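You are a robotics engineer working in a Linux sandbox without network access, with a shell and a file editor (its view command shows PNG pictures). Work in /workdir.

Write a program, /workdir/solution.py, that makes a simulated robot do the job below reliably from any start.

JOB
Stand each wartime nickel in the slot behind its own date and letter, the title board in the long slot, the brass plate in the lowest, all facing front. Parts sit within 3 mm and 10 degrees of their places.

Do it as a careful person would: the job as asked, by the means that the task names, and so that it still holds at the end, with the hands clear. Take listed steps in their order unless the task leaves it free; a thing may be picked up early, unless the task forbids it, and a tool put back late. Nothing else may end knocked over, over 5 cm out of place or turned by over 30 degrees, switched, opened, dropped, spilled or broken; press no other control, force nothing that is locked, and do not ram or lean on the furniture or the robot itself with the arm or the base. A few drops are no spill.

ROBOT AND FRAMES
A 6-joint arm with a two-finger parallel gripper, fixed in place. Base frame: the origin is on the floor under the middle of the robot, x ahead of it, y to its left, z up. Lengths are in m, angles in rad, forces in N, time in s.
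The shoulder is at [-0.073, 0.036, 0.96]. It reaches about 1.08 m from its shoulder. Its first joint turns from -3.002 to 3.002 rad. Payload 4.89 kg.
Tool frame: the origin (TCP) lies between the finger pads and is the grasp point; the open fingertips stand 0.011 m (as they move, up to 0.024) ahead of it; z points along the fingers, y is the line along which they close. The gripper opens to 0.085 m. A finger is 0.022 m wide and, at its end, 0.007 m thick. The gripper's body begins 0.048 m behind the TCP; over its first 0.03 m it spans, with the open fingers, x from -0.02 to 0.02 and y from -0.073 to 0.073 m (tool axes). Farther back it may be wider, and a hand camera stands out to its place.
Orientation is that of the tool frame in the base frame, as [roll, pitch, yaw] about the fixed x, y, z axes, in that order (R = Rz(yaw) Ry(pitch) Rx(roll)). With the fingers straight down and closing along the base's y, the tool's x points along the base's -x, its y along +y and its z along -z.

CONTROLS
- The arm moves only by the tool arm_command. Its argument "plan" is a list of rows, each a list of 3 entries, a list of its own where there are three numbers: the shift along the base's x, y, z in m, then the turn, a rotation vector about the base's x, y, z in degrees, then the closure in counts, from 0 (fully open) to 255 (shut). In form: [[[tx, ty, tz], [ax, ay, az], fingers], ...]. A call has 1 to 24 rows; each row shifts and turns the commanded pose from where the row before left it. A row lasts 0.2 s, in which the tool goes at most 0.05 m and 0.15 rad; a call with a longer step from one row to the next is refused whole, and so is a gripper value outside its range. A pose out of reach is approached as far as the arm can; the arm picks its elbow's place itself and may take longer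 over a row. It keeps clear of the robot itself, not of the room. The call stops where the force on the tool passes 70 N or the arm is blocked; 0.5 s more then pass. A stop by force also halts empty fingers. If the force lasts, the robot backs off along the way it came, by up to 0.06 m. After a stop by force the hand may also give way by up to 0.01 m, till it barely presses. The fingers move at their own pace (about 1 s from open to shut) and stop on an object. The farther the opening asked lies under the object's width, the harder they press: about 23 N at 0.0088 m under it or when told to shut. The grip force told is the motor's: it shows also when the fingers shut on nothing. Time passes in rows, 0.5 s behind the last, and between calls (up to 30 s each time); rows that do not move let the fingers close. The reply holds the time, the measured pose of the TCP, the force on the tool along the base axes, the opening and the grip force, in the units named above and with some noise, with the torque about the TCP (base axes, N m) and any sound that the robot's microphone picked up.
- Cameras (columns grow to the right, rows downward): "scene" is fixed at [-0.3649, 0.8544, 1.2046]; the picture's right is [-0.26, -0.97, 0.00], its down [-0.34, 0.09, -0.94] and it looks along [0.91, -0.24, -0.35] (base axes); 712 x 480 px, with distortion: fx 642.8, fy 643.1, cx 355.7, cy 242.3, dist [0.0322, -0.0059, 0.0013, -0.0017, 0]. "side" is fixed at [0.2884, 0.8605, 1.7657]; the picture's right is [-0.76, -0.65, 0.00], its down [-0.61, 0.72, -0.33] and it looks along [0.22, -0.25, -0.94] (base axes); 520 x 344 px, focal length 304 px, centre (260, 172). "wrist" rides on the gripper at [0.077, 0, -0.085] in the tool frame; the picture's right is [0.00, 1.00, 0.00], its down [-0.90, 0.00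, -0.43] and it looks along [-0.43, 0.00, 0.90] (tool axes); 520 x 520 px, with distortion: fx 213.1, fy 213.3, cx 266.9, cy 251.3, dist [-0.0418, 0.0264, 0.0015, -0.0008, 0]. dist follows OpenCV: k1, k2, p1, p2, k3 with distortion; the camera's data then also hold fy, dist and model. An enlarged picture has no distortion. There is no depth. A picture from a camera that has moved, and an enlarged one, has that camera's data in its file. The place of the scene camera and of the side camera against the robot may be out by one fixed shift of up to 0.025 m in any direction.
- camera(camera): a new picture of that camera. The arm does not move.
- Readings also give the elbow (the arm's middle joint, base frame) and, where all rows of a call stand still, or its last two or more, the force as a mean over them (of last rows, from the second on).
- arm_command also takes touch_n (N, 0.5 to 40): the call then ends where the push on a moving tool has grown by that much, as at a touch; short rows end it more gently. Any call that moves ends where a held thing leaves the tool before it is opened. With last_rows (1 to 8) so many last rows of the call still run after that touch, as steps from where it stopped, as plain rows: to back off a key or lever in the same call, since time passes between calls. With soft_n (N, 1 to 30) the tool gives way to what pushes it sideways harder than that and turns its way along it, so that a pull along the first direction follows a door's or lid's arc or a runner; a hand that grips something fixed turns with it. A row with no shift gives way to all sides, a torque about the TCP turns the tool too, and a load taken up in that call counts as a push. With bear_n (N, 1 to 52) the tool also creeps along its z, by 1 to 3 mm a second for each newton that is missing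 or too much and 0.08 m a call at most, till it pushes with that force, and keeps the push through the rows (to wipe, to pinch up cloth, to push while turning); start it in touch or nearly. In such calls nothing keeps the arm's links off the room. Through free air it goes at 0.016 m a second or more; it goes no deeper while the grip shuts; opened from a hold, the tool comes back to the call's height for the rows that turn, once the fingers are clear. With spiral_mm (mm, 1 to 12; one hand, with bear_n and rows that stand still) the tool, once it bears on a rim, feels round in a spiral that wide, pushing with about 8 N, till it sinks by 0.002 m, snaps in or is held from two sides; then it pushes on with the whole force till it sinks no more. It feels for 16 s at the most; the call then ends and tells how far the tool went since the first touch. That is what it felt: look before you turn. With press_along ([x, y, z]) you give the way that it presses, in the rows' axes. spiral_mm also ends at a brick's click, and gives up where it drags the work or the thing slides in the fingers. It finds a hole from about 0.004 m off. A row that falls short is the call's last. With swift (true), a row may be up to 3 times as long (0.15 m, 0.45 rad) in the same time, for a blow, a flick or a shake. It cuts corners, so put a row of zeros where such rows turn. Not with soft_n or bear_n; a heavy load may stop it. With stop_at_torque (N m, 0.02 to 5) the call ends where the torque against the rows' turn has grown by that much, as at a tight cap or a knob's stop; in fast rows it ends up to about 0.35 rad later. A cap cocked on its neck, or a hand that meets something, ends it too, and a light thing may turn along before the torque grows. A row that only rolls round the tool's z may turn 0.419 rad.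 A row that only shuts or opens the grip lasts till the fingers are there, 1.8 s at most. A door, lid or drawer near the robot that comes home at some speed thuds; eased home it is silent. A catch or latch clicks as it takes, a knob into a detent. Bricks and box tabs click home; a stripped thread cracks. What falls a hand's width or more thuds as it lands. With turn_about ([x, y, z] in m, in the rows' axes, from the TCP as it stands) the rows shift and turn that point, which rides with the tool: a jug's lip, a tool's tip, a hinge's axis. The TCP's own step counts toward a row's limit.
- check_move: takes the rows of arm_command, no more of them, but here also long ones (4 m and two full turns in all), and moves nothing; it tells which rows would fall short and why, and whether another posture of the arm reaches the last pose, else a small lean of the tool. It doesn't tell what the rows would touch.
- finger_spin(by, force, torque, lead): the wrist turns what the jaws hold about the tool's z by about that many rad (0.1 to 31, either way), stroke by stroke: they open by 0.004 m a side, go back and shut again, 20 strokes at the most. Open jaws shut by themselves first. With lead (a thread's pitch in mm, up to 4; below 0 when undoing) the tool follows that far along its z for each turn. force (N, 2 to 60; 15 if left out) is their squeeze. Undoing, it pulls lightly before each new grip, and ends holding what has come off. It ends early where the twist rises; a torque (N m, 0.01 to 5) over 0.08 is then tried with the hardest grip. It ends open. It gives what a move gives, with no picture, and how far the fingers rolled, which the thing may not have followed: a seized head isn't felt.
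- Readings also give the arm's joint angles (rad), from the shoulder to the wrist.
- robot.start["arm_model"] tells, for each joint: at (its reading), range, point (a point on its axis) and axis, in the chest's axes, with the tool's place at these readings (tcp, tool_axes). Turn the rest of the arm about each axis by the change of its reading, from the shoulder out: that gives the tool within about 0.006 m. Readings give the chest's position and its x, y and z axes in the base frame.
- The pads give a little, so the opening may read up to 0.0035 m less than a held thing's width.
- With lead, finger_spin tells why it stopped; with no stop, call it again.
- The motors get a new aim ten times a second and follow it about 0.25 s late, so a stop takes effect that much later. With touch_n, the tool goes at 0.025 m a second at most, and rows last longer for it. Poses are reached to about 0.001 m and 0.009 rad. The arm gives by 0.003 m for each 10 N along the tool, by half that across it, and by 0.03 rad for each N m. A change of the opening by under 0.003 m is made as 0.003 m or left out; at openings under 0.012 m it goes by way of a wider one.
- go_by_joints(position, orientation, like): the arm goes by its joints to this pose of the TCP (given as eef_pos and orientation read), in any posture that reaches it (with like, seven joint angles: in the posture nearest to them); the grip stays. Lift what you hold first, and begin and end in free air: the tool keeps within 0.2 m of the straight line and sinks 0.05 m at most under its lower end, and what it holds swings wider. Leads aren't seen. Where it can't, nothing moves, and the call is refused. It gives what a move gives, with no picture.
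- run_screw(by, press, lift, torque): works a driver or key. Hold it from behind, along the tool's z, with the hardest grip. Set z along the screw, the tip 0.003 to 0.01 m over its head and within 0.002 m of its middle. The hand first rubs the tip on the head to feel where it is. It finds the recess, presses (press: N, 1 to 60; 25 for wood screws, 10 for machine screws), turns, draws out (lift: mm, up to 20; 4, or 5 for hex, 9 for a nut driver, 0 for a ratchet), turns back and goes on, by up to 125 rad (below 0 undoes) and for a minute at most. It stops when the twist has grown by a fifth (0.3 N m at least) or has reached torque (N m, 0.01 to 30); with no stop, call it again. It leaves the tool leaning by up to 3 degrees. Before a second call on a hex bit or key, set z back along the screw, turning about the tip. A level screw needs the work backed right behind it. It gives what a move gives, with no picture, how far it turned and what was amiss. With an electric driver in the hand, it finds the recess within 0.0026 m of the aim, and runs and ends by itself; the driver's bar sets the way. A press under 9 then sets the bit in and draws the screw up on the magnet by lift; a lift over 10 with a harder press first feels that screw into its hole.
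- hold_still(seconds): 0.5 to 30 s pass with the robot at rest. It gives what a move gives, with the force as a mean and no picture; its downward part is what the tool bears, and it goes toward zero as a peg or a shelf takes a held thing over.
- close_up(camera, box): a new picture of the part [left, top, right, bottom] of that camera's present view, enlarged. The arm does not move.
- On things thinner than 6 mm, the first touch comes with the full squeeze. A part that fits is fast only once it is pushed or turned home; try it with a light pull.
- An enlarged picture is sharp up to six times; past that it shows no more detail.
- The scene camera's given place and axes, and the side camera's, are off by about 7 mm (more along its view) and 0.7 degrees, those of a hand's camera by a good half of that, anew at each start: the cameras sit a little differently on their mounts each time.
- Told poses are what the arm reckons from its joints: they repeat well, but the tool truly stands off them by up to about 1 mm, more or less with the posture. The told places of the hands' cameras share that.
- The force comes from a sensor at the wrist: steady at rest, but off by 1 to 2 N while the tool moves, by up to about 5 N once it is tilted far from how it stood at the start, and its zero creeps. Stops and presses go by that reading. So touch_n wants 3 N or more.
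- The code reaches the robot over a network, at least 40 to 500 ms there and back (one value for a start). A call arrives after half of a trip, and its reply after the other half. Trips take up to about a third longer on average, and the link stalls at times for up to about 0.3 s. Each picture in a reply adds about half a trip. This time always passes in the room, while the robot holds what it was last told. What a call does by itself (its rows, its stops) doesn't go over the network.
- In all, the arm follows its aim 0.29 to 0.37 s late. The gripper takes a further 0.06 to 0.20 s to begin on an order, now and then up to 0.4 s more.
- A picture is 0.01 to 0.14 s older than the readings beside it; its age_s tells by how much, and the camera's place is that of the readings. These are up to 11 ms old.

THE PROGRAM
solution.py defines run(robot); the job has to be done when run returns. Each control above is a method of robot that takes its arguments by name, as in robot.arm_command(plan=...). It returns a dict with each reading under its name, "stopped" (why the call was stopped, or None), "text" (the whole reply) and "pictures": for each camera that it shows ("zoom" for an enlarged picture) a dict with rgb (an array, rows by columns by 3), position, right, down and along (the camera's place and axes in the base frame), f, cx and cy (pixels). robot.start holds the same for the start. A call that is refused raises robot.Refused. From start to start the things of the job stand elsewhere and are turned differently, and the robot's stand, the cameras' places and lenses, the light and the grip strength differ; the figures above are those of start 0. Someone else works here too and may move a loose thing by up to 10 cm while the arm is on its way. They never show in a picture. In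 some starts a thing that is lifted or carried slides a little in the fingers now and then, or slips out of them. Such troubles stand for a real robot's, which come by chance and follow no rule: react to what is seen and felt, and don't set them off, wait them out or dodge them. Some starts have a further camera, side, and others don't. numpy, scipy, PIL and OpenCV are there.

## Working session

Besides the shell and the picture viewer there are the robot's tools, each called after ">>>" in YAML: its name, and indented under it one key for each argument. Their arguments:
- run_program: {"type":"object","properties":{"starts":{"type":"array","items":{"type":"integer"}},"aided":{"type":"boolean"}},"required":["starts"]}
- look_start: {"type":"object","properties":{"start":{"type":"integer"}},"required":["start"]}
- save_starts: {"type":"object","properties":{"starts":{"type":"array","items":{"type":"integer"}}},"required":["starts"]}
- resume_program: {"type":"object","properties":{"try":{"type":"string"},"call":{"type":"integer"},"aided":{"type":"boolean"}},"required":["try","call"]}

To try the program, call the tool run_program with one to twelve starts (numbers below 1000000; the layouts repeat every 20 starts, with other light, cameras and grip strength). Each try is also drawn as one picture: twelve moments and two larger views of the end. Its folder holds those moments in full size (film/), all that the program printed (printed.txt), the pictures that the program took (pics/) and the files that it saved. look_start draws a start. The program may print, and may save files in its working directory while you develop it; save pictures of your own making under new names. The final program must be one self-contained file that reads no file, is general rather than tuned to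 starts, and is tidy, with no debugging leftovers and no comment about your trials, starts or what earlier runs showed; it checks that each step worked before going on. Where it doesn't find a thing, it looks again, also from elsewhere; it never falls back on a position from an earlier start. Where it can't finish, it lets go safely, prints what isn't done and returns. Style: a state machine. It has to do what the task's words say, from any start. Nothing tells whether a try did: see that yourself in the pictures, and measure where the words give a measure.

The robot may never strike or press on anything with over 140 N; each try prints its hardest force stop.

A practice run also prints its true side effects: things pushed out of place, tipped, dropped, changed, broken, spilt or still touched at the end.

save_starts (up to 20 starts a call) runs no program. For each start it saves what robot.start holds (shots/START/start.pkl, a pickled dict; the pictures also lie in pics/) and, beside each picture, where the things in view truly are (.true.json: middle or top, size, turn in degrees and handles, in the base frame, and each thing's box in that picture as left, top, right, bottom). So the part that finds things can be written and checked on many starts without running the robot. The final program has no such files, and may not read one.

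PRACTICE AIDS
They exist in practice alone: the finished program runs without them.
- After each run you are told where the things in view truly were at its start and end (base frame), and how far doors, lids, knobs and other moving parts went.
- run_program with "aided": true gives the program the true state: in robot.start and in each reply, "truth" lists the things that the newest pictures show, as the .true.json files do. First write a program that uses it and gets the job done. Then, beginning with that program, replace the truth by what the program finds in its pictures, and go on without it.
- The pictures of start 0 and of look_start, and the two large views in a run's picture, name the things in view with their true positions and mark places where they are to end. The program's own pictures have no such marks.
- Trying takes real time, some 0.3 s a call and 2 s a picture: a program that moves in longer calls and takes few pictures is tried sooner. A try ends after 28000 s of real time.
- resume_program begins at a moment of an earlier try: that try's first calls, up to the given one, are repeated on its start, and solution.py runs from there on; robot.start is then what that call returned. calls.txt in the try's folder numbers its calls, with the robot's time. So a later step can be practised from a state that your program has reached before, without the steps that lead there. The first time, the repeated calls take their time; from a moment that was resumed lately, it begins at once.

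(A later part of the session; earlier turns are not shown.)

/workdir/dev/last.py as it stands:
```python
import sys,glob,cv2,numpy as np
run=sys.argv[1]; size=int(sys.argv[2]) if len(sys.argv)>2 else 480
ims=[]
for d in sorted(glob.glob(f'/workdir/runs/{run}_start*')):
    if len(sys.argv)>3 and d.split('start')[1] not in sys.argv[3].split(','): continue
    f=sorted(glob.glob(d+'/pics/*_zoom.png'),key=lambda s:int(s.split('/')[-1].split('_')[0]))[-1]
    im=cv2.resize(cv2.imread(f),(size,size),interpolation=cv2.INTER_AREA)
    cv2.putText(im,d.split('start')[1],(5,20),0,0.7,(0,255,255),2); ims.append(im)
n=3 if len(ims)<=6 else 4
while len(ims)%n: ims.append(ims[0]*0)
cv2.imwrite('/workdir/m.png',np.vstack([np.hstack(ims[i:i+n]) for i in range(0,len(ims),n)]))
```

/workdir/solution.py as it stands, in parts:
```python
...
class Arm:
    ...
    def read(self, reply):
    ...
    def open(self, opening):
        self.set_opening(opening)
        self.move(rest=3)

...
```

```bash
cd /workdir && sed -n 1014,1172p solution.py
```

```text
                best, least = tool, cost
        return best


# ---------------------------------------------------------------- planning a grasp

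STEEPEST = 61 * DEG
HOVER = 12 * MM
REGRASP_COST = 8
# The room that the hand must have. It goes in by touch, so less is asked each time that a part
# turns out to be cramped.
LEAST_ROOM = np.array([1, -0.5, -2]) * MM
TILTS = np.arange(-6, 7) * 7.5 * DEG
SHARES = (0, -0.15, 0.15, -0.3, 0.3)    # of a part's length, by which a grasp is off its middle


class Grasp:
    """A way to hold a part: the tool's pose in the part's frame and the openings used.

    slack is the room left between part and fingers on the way in, and give a shift of the
    hand that is allowed for where the fingertips go right down to what the part lies on.
    """

    def __init__(self, tip, width, by_faces, cost, slack, give=np.zeros(3)):
        self.width, self.by_faces, self.cost, self.give = width, by_faces, cost, give
        self.force = 12 if cost < 6 else 7
        self.tool = tip @ pose([0, 0, -fingertip(width)])
        self.wide, self.narrow = width + slack * MM, width + 6.3 * MM
        self.tight = self.narrow > FULL_OPENING
        self.ways = np.array([self.way_in(finger) for finger in (-1, 1)])

    def points(self, opening):
        """The hand in the part's frame: open, shut, and open on its way in."""
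        points = hand_points(opening)
        return carry(self.tool, np.vstack([points, hand_points(self.width)[::3],
                                           points[::2] - [0, 0, 20 * MM]])) + self.give

    def way_in(self, finger):
        """The tool's poses in the part's frame, from beside it to where the fingers shut.

        Where they barely span a lying part, that finger pushes it along while the other swings
        down past its far edge.
        """
        if not self.tight:
            return [self.tool]
        across = -finger * self.tool[:3, 1]
        axis = np.cross([0, np.sign(self.tool[1, 2]), 0], across)
        hinge = pose(-across * self.width / 2)
        return [pose(across * push * MM) @ hinge @ turn(axis * roll * DEG) @ inverse(hinge)
                @ self.tool
                for push, roll in zip((-5, *np.linspace(2, 8, 10)), (9, *np.linspace(9, 0, 10)))]


def from_above(point, yaw, tilt, overlap):
    """The fingertips' pose when they overlap a top edge at that point by so much."""
    return tool_pose(point - UP * overlap / 2, yaw, tilt) @ pose([0, 0, overlap / 2])


def grasps_of(kind):
    """All the grasps of a kind of part, whichever of its edges is uppermost."""
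    for spin, roll in itertools.product(QUARTER_TURNS, HALF_TURNS):
        width, thickness, height = (np.abs(spin[:3, :3]) @ kind.size).round(4)
        top, overlap = UP * height / 2, 7 * MM if kind is PLATE else kind.overlap
        for tilt, share in itertools.product(TILTS, SHARES):
            tip = from_above(top + [share * width, 0, 0], 0, [0, tilt, 0], overlap)
            cost = 4 * (kind is PLATE) + 2 * abs(share)
            yield Grasp(spin @ tip @ roll, thickness, True, cost, 10)
        for tilt in TILTS[1:-1] if width < FULL_OPENING - 10 * MM else []:
            tip = from_above(top, math.pi / 2, [tilt, 0, 0], kind.overlap)
            yield Grasp(spin @ tip @ roll, width, False, 4 * (kind is not PLATE), 14)
        # A part that lies is pinched by its edges with one corner of the fingertips.
        shares = [] if width > FULL_OPENING else SHARES if kind is TITLE else [0.2, 0.38]
        tilts = np.array([30, 37.5, 45, 52.5, 60, 75, 90]) * DEG
        for tilt, side, share, under in itertools.product(tilts, (-1, 1), shares, (0, 4 * MM)):
            corner = [0, side * (thickness / 2 + under), share * height]
            tip = tool_pose(corner, math.pi / 2, [side * tilt, 0, 0])
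            yield Grasp(spin @ tip @ pose([-side * HALF_FINGER, 0, 0]) @ roll, width, False,
                        (6 if under else 8) + 4 * abs(share), 20 if kind is TITLE else 14,
                        carry(spin, [0, 0 if under else -side * 3 * MM, 0]))


def pinches_of(kind):
    """Shallow grasps of the top edge, opened wide enough for a part that leans."""
    for tilt, yaw in itertools.product(TILTS, (0, math.pi)):
        tip = from_above(UP * kind.size[2] / 2, yaw, [0, tilt, 0], 10 * MM)
        yield Grasp(tip, kind.size[1], True, 0, 28)


def is_upright(frame):
    return abs(frame[2, 1]) < 0.05


def leaning(frame, kind, lean):
    """The part leant in its slot."""
    pivot = pose(frame[:3, 3] + UP * (kind.slot_depth - kind.height(frame)) / 2)
    return pivot @ turn(np.cross(frame[:3, 1], UP) * lean) @ inverse(pivot) @ frame


class Planner:
    """Chooses among some grasps of one kind of part."""

    def __init__(self, arm, kind, grasps):
        self.arm, self.kind = arm, kind
        body = [(np.eye(4), kind.size)]
        self.grasps = [g for g in grasps
                       if clearances(carry(g.tool, hand_points(g.wide)), body) > 3 * MM]
        self.tools = np.array([g.tool for g in self.grasps])
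        self.ways = np.array([[[way[0] @ kind.standoff, way[0], way[-1]] for way in g.ways]
                              for g in self.grasps])
        self.by_faces = np.array([g.by_faces for g in self.grasps])
        self.cost = np.array([g.cost for g in self.grasps])
        self.taking = np.array([g.points(g.wide) for g in self.grasps], np.float32)
        self.leaving = np.array([g.points(g.narrow) for g in self.grasps], np.float32)

    def reach(self, frame):
        """For each grasp the cost of the arm's posture, and the part's frame leant to suit it."""
        arm, kind = self.arm, self.kind
        leans = np.array([0, -0.5, 0.5, -1, 1] if is_upright(frame) else [0]) * kind.lean
        frames = np.array([leaning(frame, kind, lean) for lean in leans])
        tools = frames[:, None] @ self.tools
        spare = np.min([arm.spare(tools), arm.spare(tools @ kind.standoff),
                        arm.spare(shifted(tools, UP * (kind.slot_depth + HOVER))),
                        arm.spare(shifted(tools, UP * 55 * MM)) + 9 * MM], axis=0)
        tilt = np.arccos(np.clip(-tools[..., 2, 2], -1, 1))
        cost = (np.abs(leans[:, None]) / (0.6 * DEG) + np.maximum(14 * MM - spare, 0) / (4 * MM)
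                + tilt / (30 * DEG) + np.maximum(tilt - 45 * DEG, 0) / (10 * DEG)
                + np.maximum(np.abs(arm.posture(tools)[2]) - 2.8, 0) * 10)
        cost[(spare < LEAST_SPARE) | (tilt > STEEPEST)] = np.inf
        cost[1:, ~self.by_faces] = np.inf
        return cost.min(axis=0), frames[cost.argmin(axis=0)]

    def can_follow(self, ways):
        return self.arm.spare(ways).min(axis=-1) >= LEAST_SPARE

    def stance(self, frame, obstacles, taking, among=True, least_room=LEAST_ROOM[0]):
        """For each grasp the cost of taking or leaving the part at that frame."""
        cost, frames = self.reach(frame)
        cost[~(np.isfinite(cost) & among)] = np.inf
        if taking:
            cost[~self.can_follow(frames[:, None, None] @ self.ways).any(axis=1)] = np.inf
        open_ones = np.flatnonzero(np.isfinite(cost))
        tools = frames[open_ones] @ self.tools[open_ones]
        points = carry(frames[open_ones].astype(np.float32),
                       (self.taking if taking else self.leaving)[open_ones])
        room = np.minimum(clearances(points, obstacles),
                          clearances(self.arm.links(tools), obstacles, LINK_RADIUS))
        cost[open_ones] += np.where(room > least_room, (ROOMY - room) / (1.5 * MM), np.inf)
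        if not taking:
            pads = tools[:, :3, 3] + 10 * MM * tools[:, :3, 2] - frame[:3, 3]
            cost[open_ones] += np.abs(pads @ np.cross(frame[:3, 1], UP)) * 4 / self.kind.size[0]
        return cost

    def first_move(self, take, targets, obstacles):
        """The cheapest way to targets[0], where need be with new grasps at the other targets.

        take is the cost of each grasp at the start. Gives the whole cost, the first grasp and
        the number of the first target.
        """
        among = np.isfinite(take) | (len(targets) > 1)
```

```bash
cd /workdir && ls && cmp solution.py old/solution_v12_clean.py && echo same && wc -l solution.py && python3 -m pyflakes solution.py; grep -n -i -E "open\(|truth|pickle|imwrite|\.save\(|debug|start [0-9]|trial" solution.py; python3 dev/last.py 059; ls runs | tail -15
```

```text
build.py
dev
kin.py
m.png
m1.png
m2.png
m3.png
m5.png
mont.py
o1.txt
o2.txt
old
ov.py
ov_scene.png
ov_side.png
ov_wrist.png
pics
runs
s600a.png
s600b.png
s606.png
s610a.png
s610b.png
s612.png
s615.png
s626.png
s628.png
s634.png
shots
solution.py
src
start0
same
2009 solution.py
957:    def open(self, opening):
963:        self.open(width - 12 * MM)
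1801:        arm.open(grasp.wide)
1926:        arm.open(self.grasp.narrow)
058_start621
058_start622
058_start623
059_start624
059_start625
059_start626
059_start627
059_start628
059_start629
059_start630
059_start631
059_start632
059_start633
059_start634
059_start635
python3.13: No module named pyflakes
```

View /workdir/m.png

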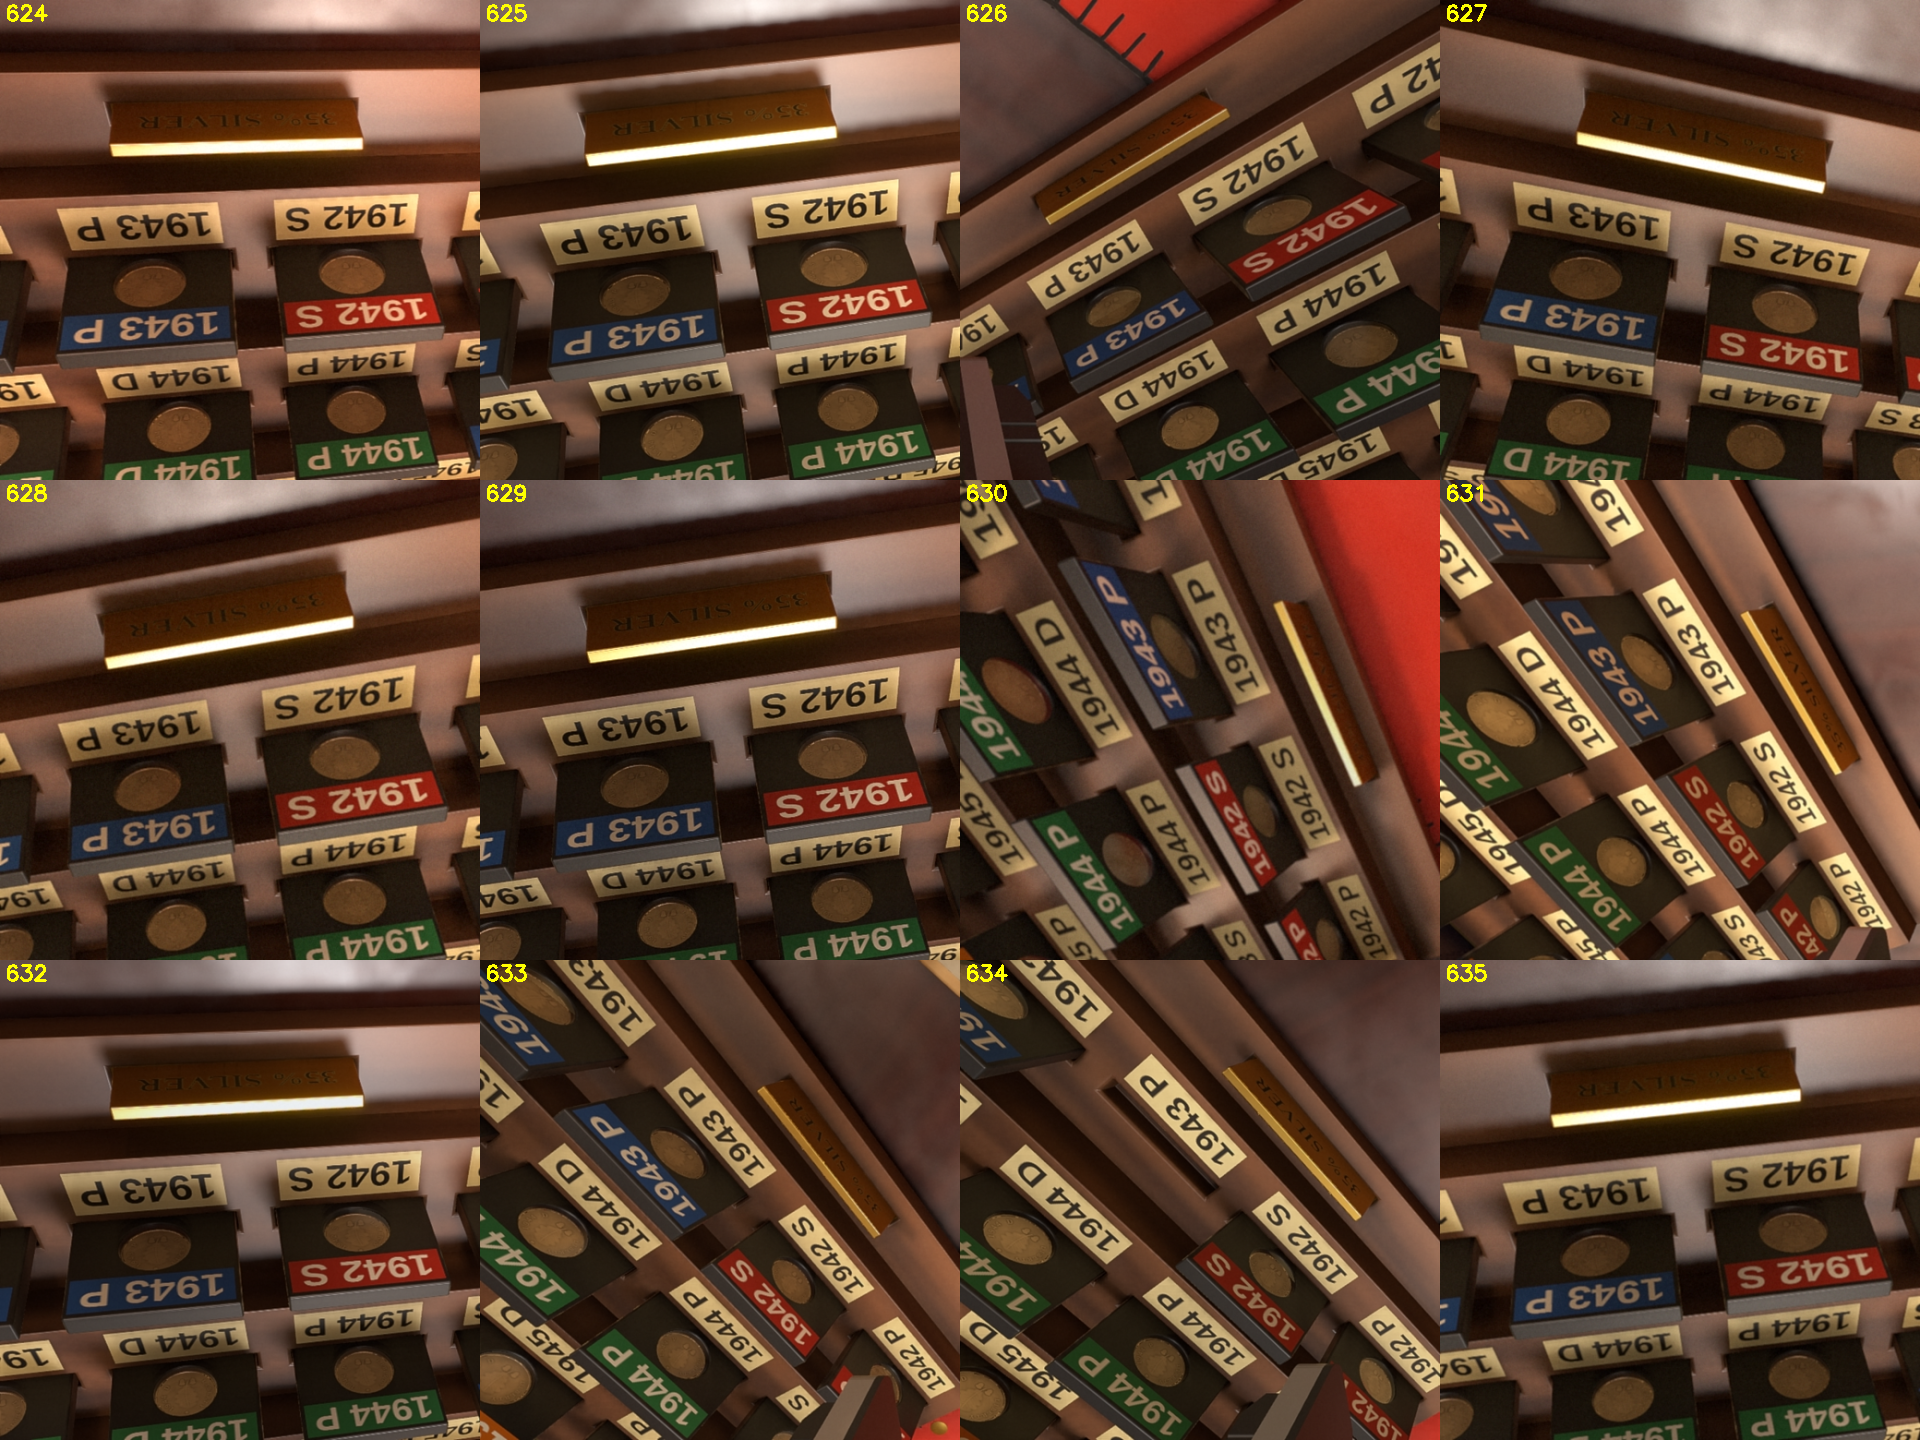

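```bash
cd /workdir && for d in runs/059_*; do echo "== $d"; ls $d | tr '\n' ' '; echo; cat $d/printed.txt | tail -8; done; sed -n 1,80p solution.py
```

```text
== runs/059_start624
calls.txt film film.png pics printed.txt solution.py 
All parts stand in their slots.
== runs/059_start625
calls.txt film film.png pics printed.txt solution.py 
All parts stand in their slots.
== runs/059_start626
calls.txt film film.png pics printed.txt solution.py 
All parts stand in their slots.
== runs/059_start627
calls.txt film film.png pics printed.txt solution.py 
All parts stand in their slots.
== runs/059_start628
calls.txt film film.png pics printed.txt solution.py 
All parts stand in their slots.
== runs/059_start629
calls.txt film film.png pics printed.txt solution.py 
All parts stand in their slots.
== runs/059_start630
calls.txt film film.png pics printed.txt solution.py 
All parts stand in their slots.
== runs/059_start631
calls.txt film film.png pics printed.txt solution.py 
All parts stand in their slots.
== runs/059_start632
calls.txt film film.png pics printed.txt solution.py 
All parts stand in their slots.
== runs/059_start633
calls.txt film film.png pics printed.txt solution.py 
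All parts stand in their slots.
== runs/059_start634
calls.txt film film.png pics printed.txt solution.py 
Not done: 1943 P
== runs/059_start635
calls.txt film film.png pics printed.txt solution.py 
All parts stand in their slots.
"""Stands the wartime nickels, the title board and the brass plate in the stepped stand.

The hand camera finds every thing by its lettering. It is first calibrated on the stand's
labels; each part is then sighted, gripped, carried, lowered by touch and checked.
Poses are 4x4 matrices, lengths are in metres. A part's and the stand's x runs along the
lettering, y to the back and z up.
"""
import base64
import functools
import itertools
import math

import cv2
import numpy as np
from scipy.optimize import least_squares, linear_sum_assignment
from scipy.spatial.transform import Rotation

MM = 0.001
DEG = math.pi / 180
UP = np.array([0.0, 0.0, 1.0])


# ---------------------------------------------------------------- poses

def pose(position=(0, 0, 0), rotation=np.eye(3)):
    result = np.eye(4)
    result[:3, :3] = rotation
    result[:3, 3] = position
    return result


def turn(vector):
    return pose(rotation=cv2.Rodrigues(np.array(vector, float))[0])


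def upright(position, yaw):
    return pose(position) @ turn(UP * yaw)


def inverse(frame):
    return pose(-frame[:3, 3] @ frame[:3, :3], frame[:3, :3].T)


def shifted(frame, shift):
    return pose(shift) @ frame


def carry(frame, points):
    """The points as the frame, or each of several frames, places them."""
    origin = frame[:3, 3] if frame.ndim == 2 else frame[..., None, :3, 3]
    return np.asarray(points) @ frame[..., :3, :3].swapaxes(-1, -2) + origin


def nudged(frame, change):
    """The frame shifted by change[:3] and turned by change[3:], both in its own axes."""
    return frame @ pose(change[:3]) @ turn(change[3:6])


def turn_between(first, second):
    return Rotation.from_matrix(second[:3, :3] @ first[:3, :3].T).as_rotvec()


def angle_between(first, second):
    return float(np.linalg.norm(turn_between(first, second)))


def distance(first, second):
    return float(np.linalg.norm(first[:3, 3] - second[:3, 3]))


def bearing(vector):
    return math.atan2(vector[1], vector[0])


def heading(angle):
    return np.array([math.cos(angle), math.sin(angle), 0.0])


def lattice(size, count):
    """Points that fill a box of that size, so many along each edge."""
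```

```bash
cd /workdir && for d in runs/059_*; do cmp solution.py $d/solution.py || echo "differs $d"; done; echo compared; python3 -c "import ast;ast.parse(open('solution.py').read());print('parses')"; grep -n "^import\|^from\|^def run" solution.py; grep -n "print(" solution.py; grep -n "#" solution.py | grep -v -- "-----" | head -40; tail -30 solution.py | cut -c1-130
```

```text
compared
parses
8:import base64
9:import functools
10:import itertools
11:import math
13:import cv2
14:import numpy as np
15:from scipy.optimize import least_squares, linear_sum_assignment
16:from scipy.spatial.transform import Rotation
2008:def run(robot):
205:    def face_print(self, ink, width, x, z, tone):
219:    return [HOLDER.face_print(DATE_INK[date], 43.0, 0, 16.5, "white")]
222:TITLE_PRINTS = [TITLE.face_print(SHEET[52:115, 0:355], 70.5, -32.3, 27.7, "gold"),
223:                TITLE.face_print(SHEET[52:115, 355:680], 64.5, 35.3, 27.7, "gold"),
224:                TITLE.face_print(SHEET[137:197, 160:520], 71.5, 0, 11.1, "gold")]
227:PLATE_PRINTS = [PLATE.face_print(SHEET[:50, 415:715], 59.1, 0, 3.3, tone) for tone in BRASS_TONES]
240:def label_print(index, date):
1216:        self.labels = [label_print(k, None) for k in range(len(LABELS))]
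1630:        room.labels = [label_print(k, date) for k, date in enumerate(dates)]
2005:        print("Not done: " + ", ".join(missing) if missing else "All parts stand in their slots.")
90:# One-bit picture of the lettering at 0.2 mm a pixel: the pieces of the dates and the plate's
91:# words in the top row, the title board's words below.
225:# The brass mirrors what is around it, so its words may differ from it in colour alone, and its
226:# top edge shines.
250:        self.mouth = mouth      # the mouth of its own slot, in the stand's frame
251:        self.rest = None        # its frame as it stood on its tray
252:        self.pose = None        # its frame as last seen, or None while it is missing
253:        self.last = None        # its frame before it went missing
254:        self.berth = None       # its frame in the stand's, while it is in a slot there
256:        self.read = True        # whether its lettering has shown which way round it is
259:        self.leans = False      # whether it is in its place but for leaning
262:        self.barred = []        # grasps that have failed on it
263:        self.cramped = 0        # how often no grasp has had room where it lies
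768:GIVE = 0.56 * MM    # how far the commanded pose runs ahead of the tool for each newton borne
1023:# The room that the hand must have. It goes in by touch, so less is asked each time that a part
1024:# turns out to be cramped.
1027:SHARES = (0, -0.15, 0.15, -0.3, 0.3)    # of a part's length, by which a grasp is off its middle
1084:        # A part that lies is pinched by its edges with one corner of the fingertips.
1196:# How far a thing may be off its expected frame, along and about its own axes.
1467:# Shifts in mm along and across a slot at which to feel for it. A part that is held by its edges
1468:# may sit askew, so it is also twisted by some degrees.
1485:        self.part = None        # the part being dealt with
1486:        self.fresh = None       # the part that has just been sighted
1488:        self.in_hand = None     # the held part's frame in the tool's
1489:        self.source = None      # the tool's pose on taking it
1490:        self.target = None      # the frame at which it is to be set down
1491:        self.leads = [(0, 0)]   # how far the slots have led the tool aside, in the stand's axes
        self.part.last, self.in_hand = self.arm.tool @ self.in_hand, None
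        return self.choose

    def regain(self):
        """After a refused call: takes new readings and goes on from where the arm is."""
        self.arm.read(self.robot.hold_still(seconds=0.5))
        self.arm.aim = self.arm.tool
        if self.in_hand is not None:
            return self.put_back
        return self.choose if self.room.parts[0].mouth is not None else self.find_stand

    def inspect(self):
        """Checks once more that all the placed parts still stand as they should."""
        self.inspected = True
        view = self.resight_stand([0, -0.5, 0])
        for part in (part for part in self.room.parts if part.placed):
            found = view and self.room.note_slotted([view], part)
            if not (found and found.placed):
                self.part = found or part
                self.verify()
        return self.choose

    def finish(self):
        self.arm.move(shifted(self.aloft(self.arm.aim), UP * 0.03))
        missing = [part.name for part in self.room.parts if not part.placed]
        print("Not done: " + ", ".join(missing) if missing else "All parts stand in their slots.")


def run(robot):
    Job(robot).run()
```

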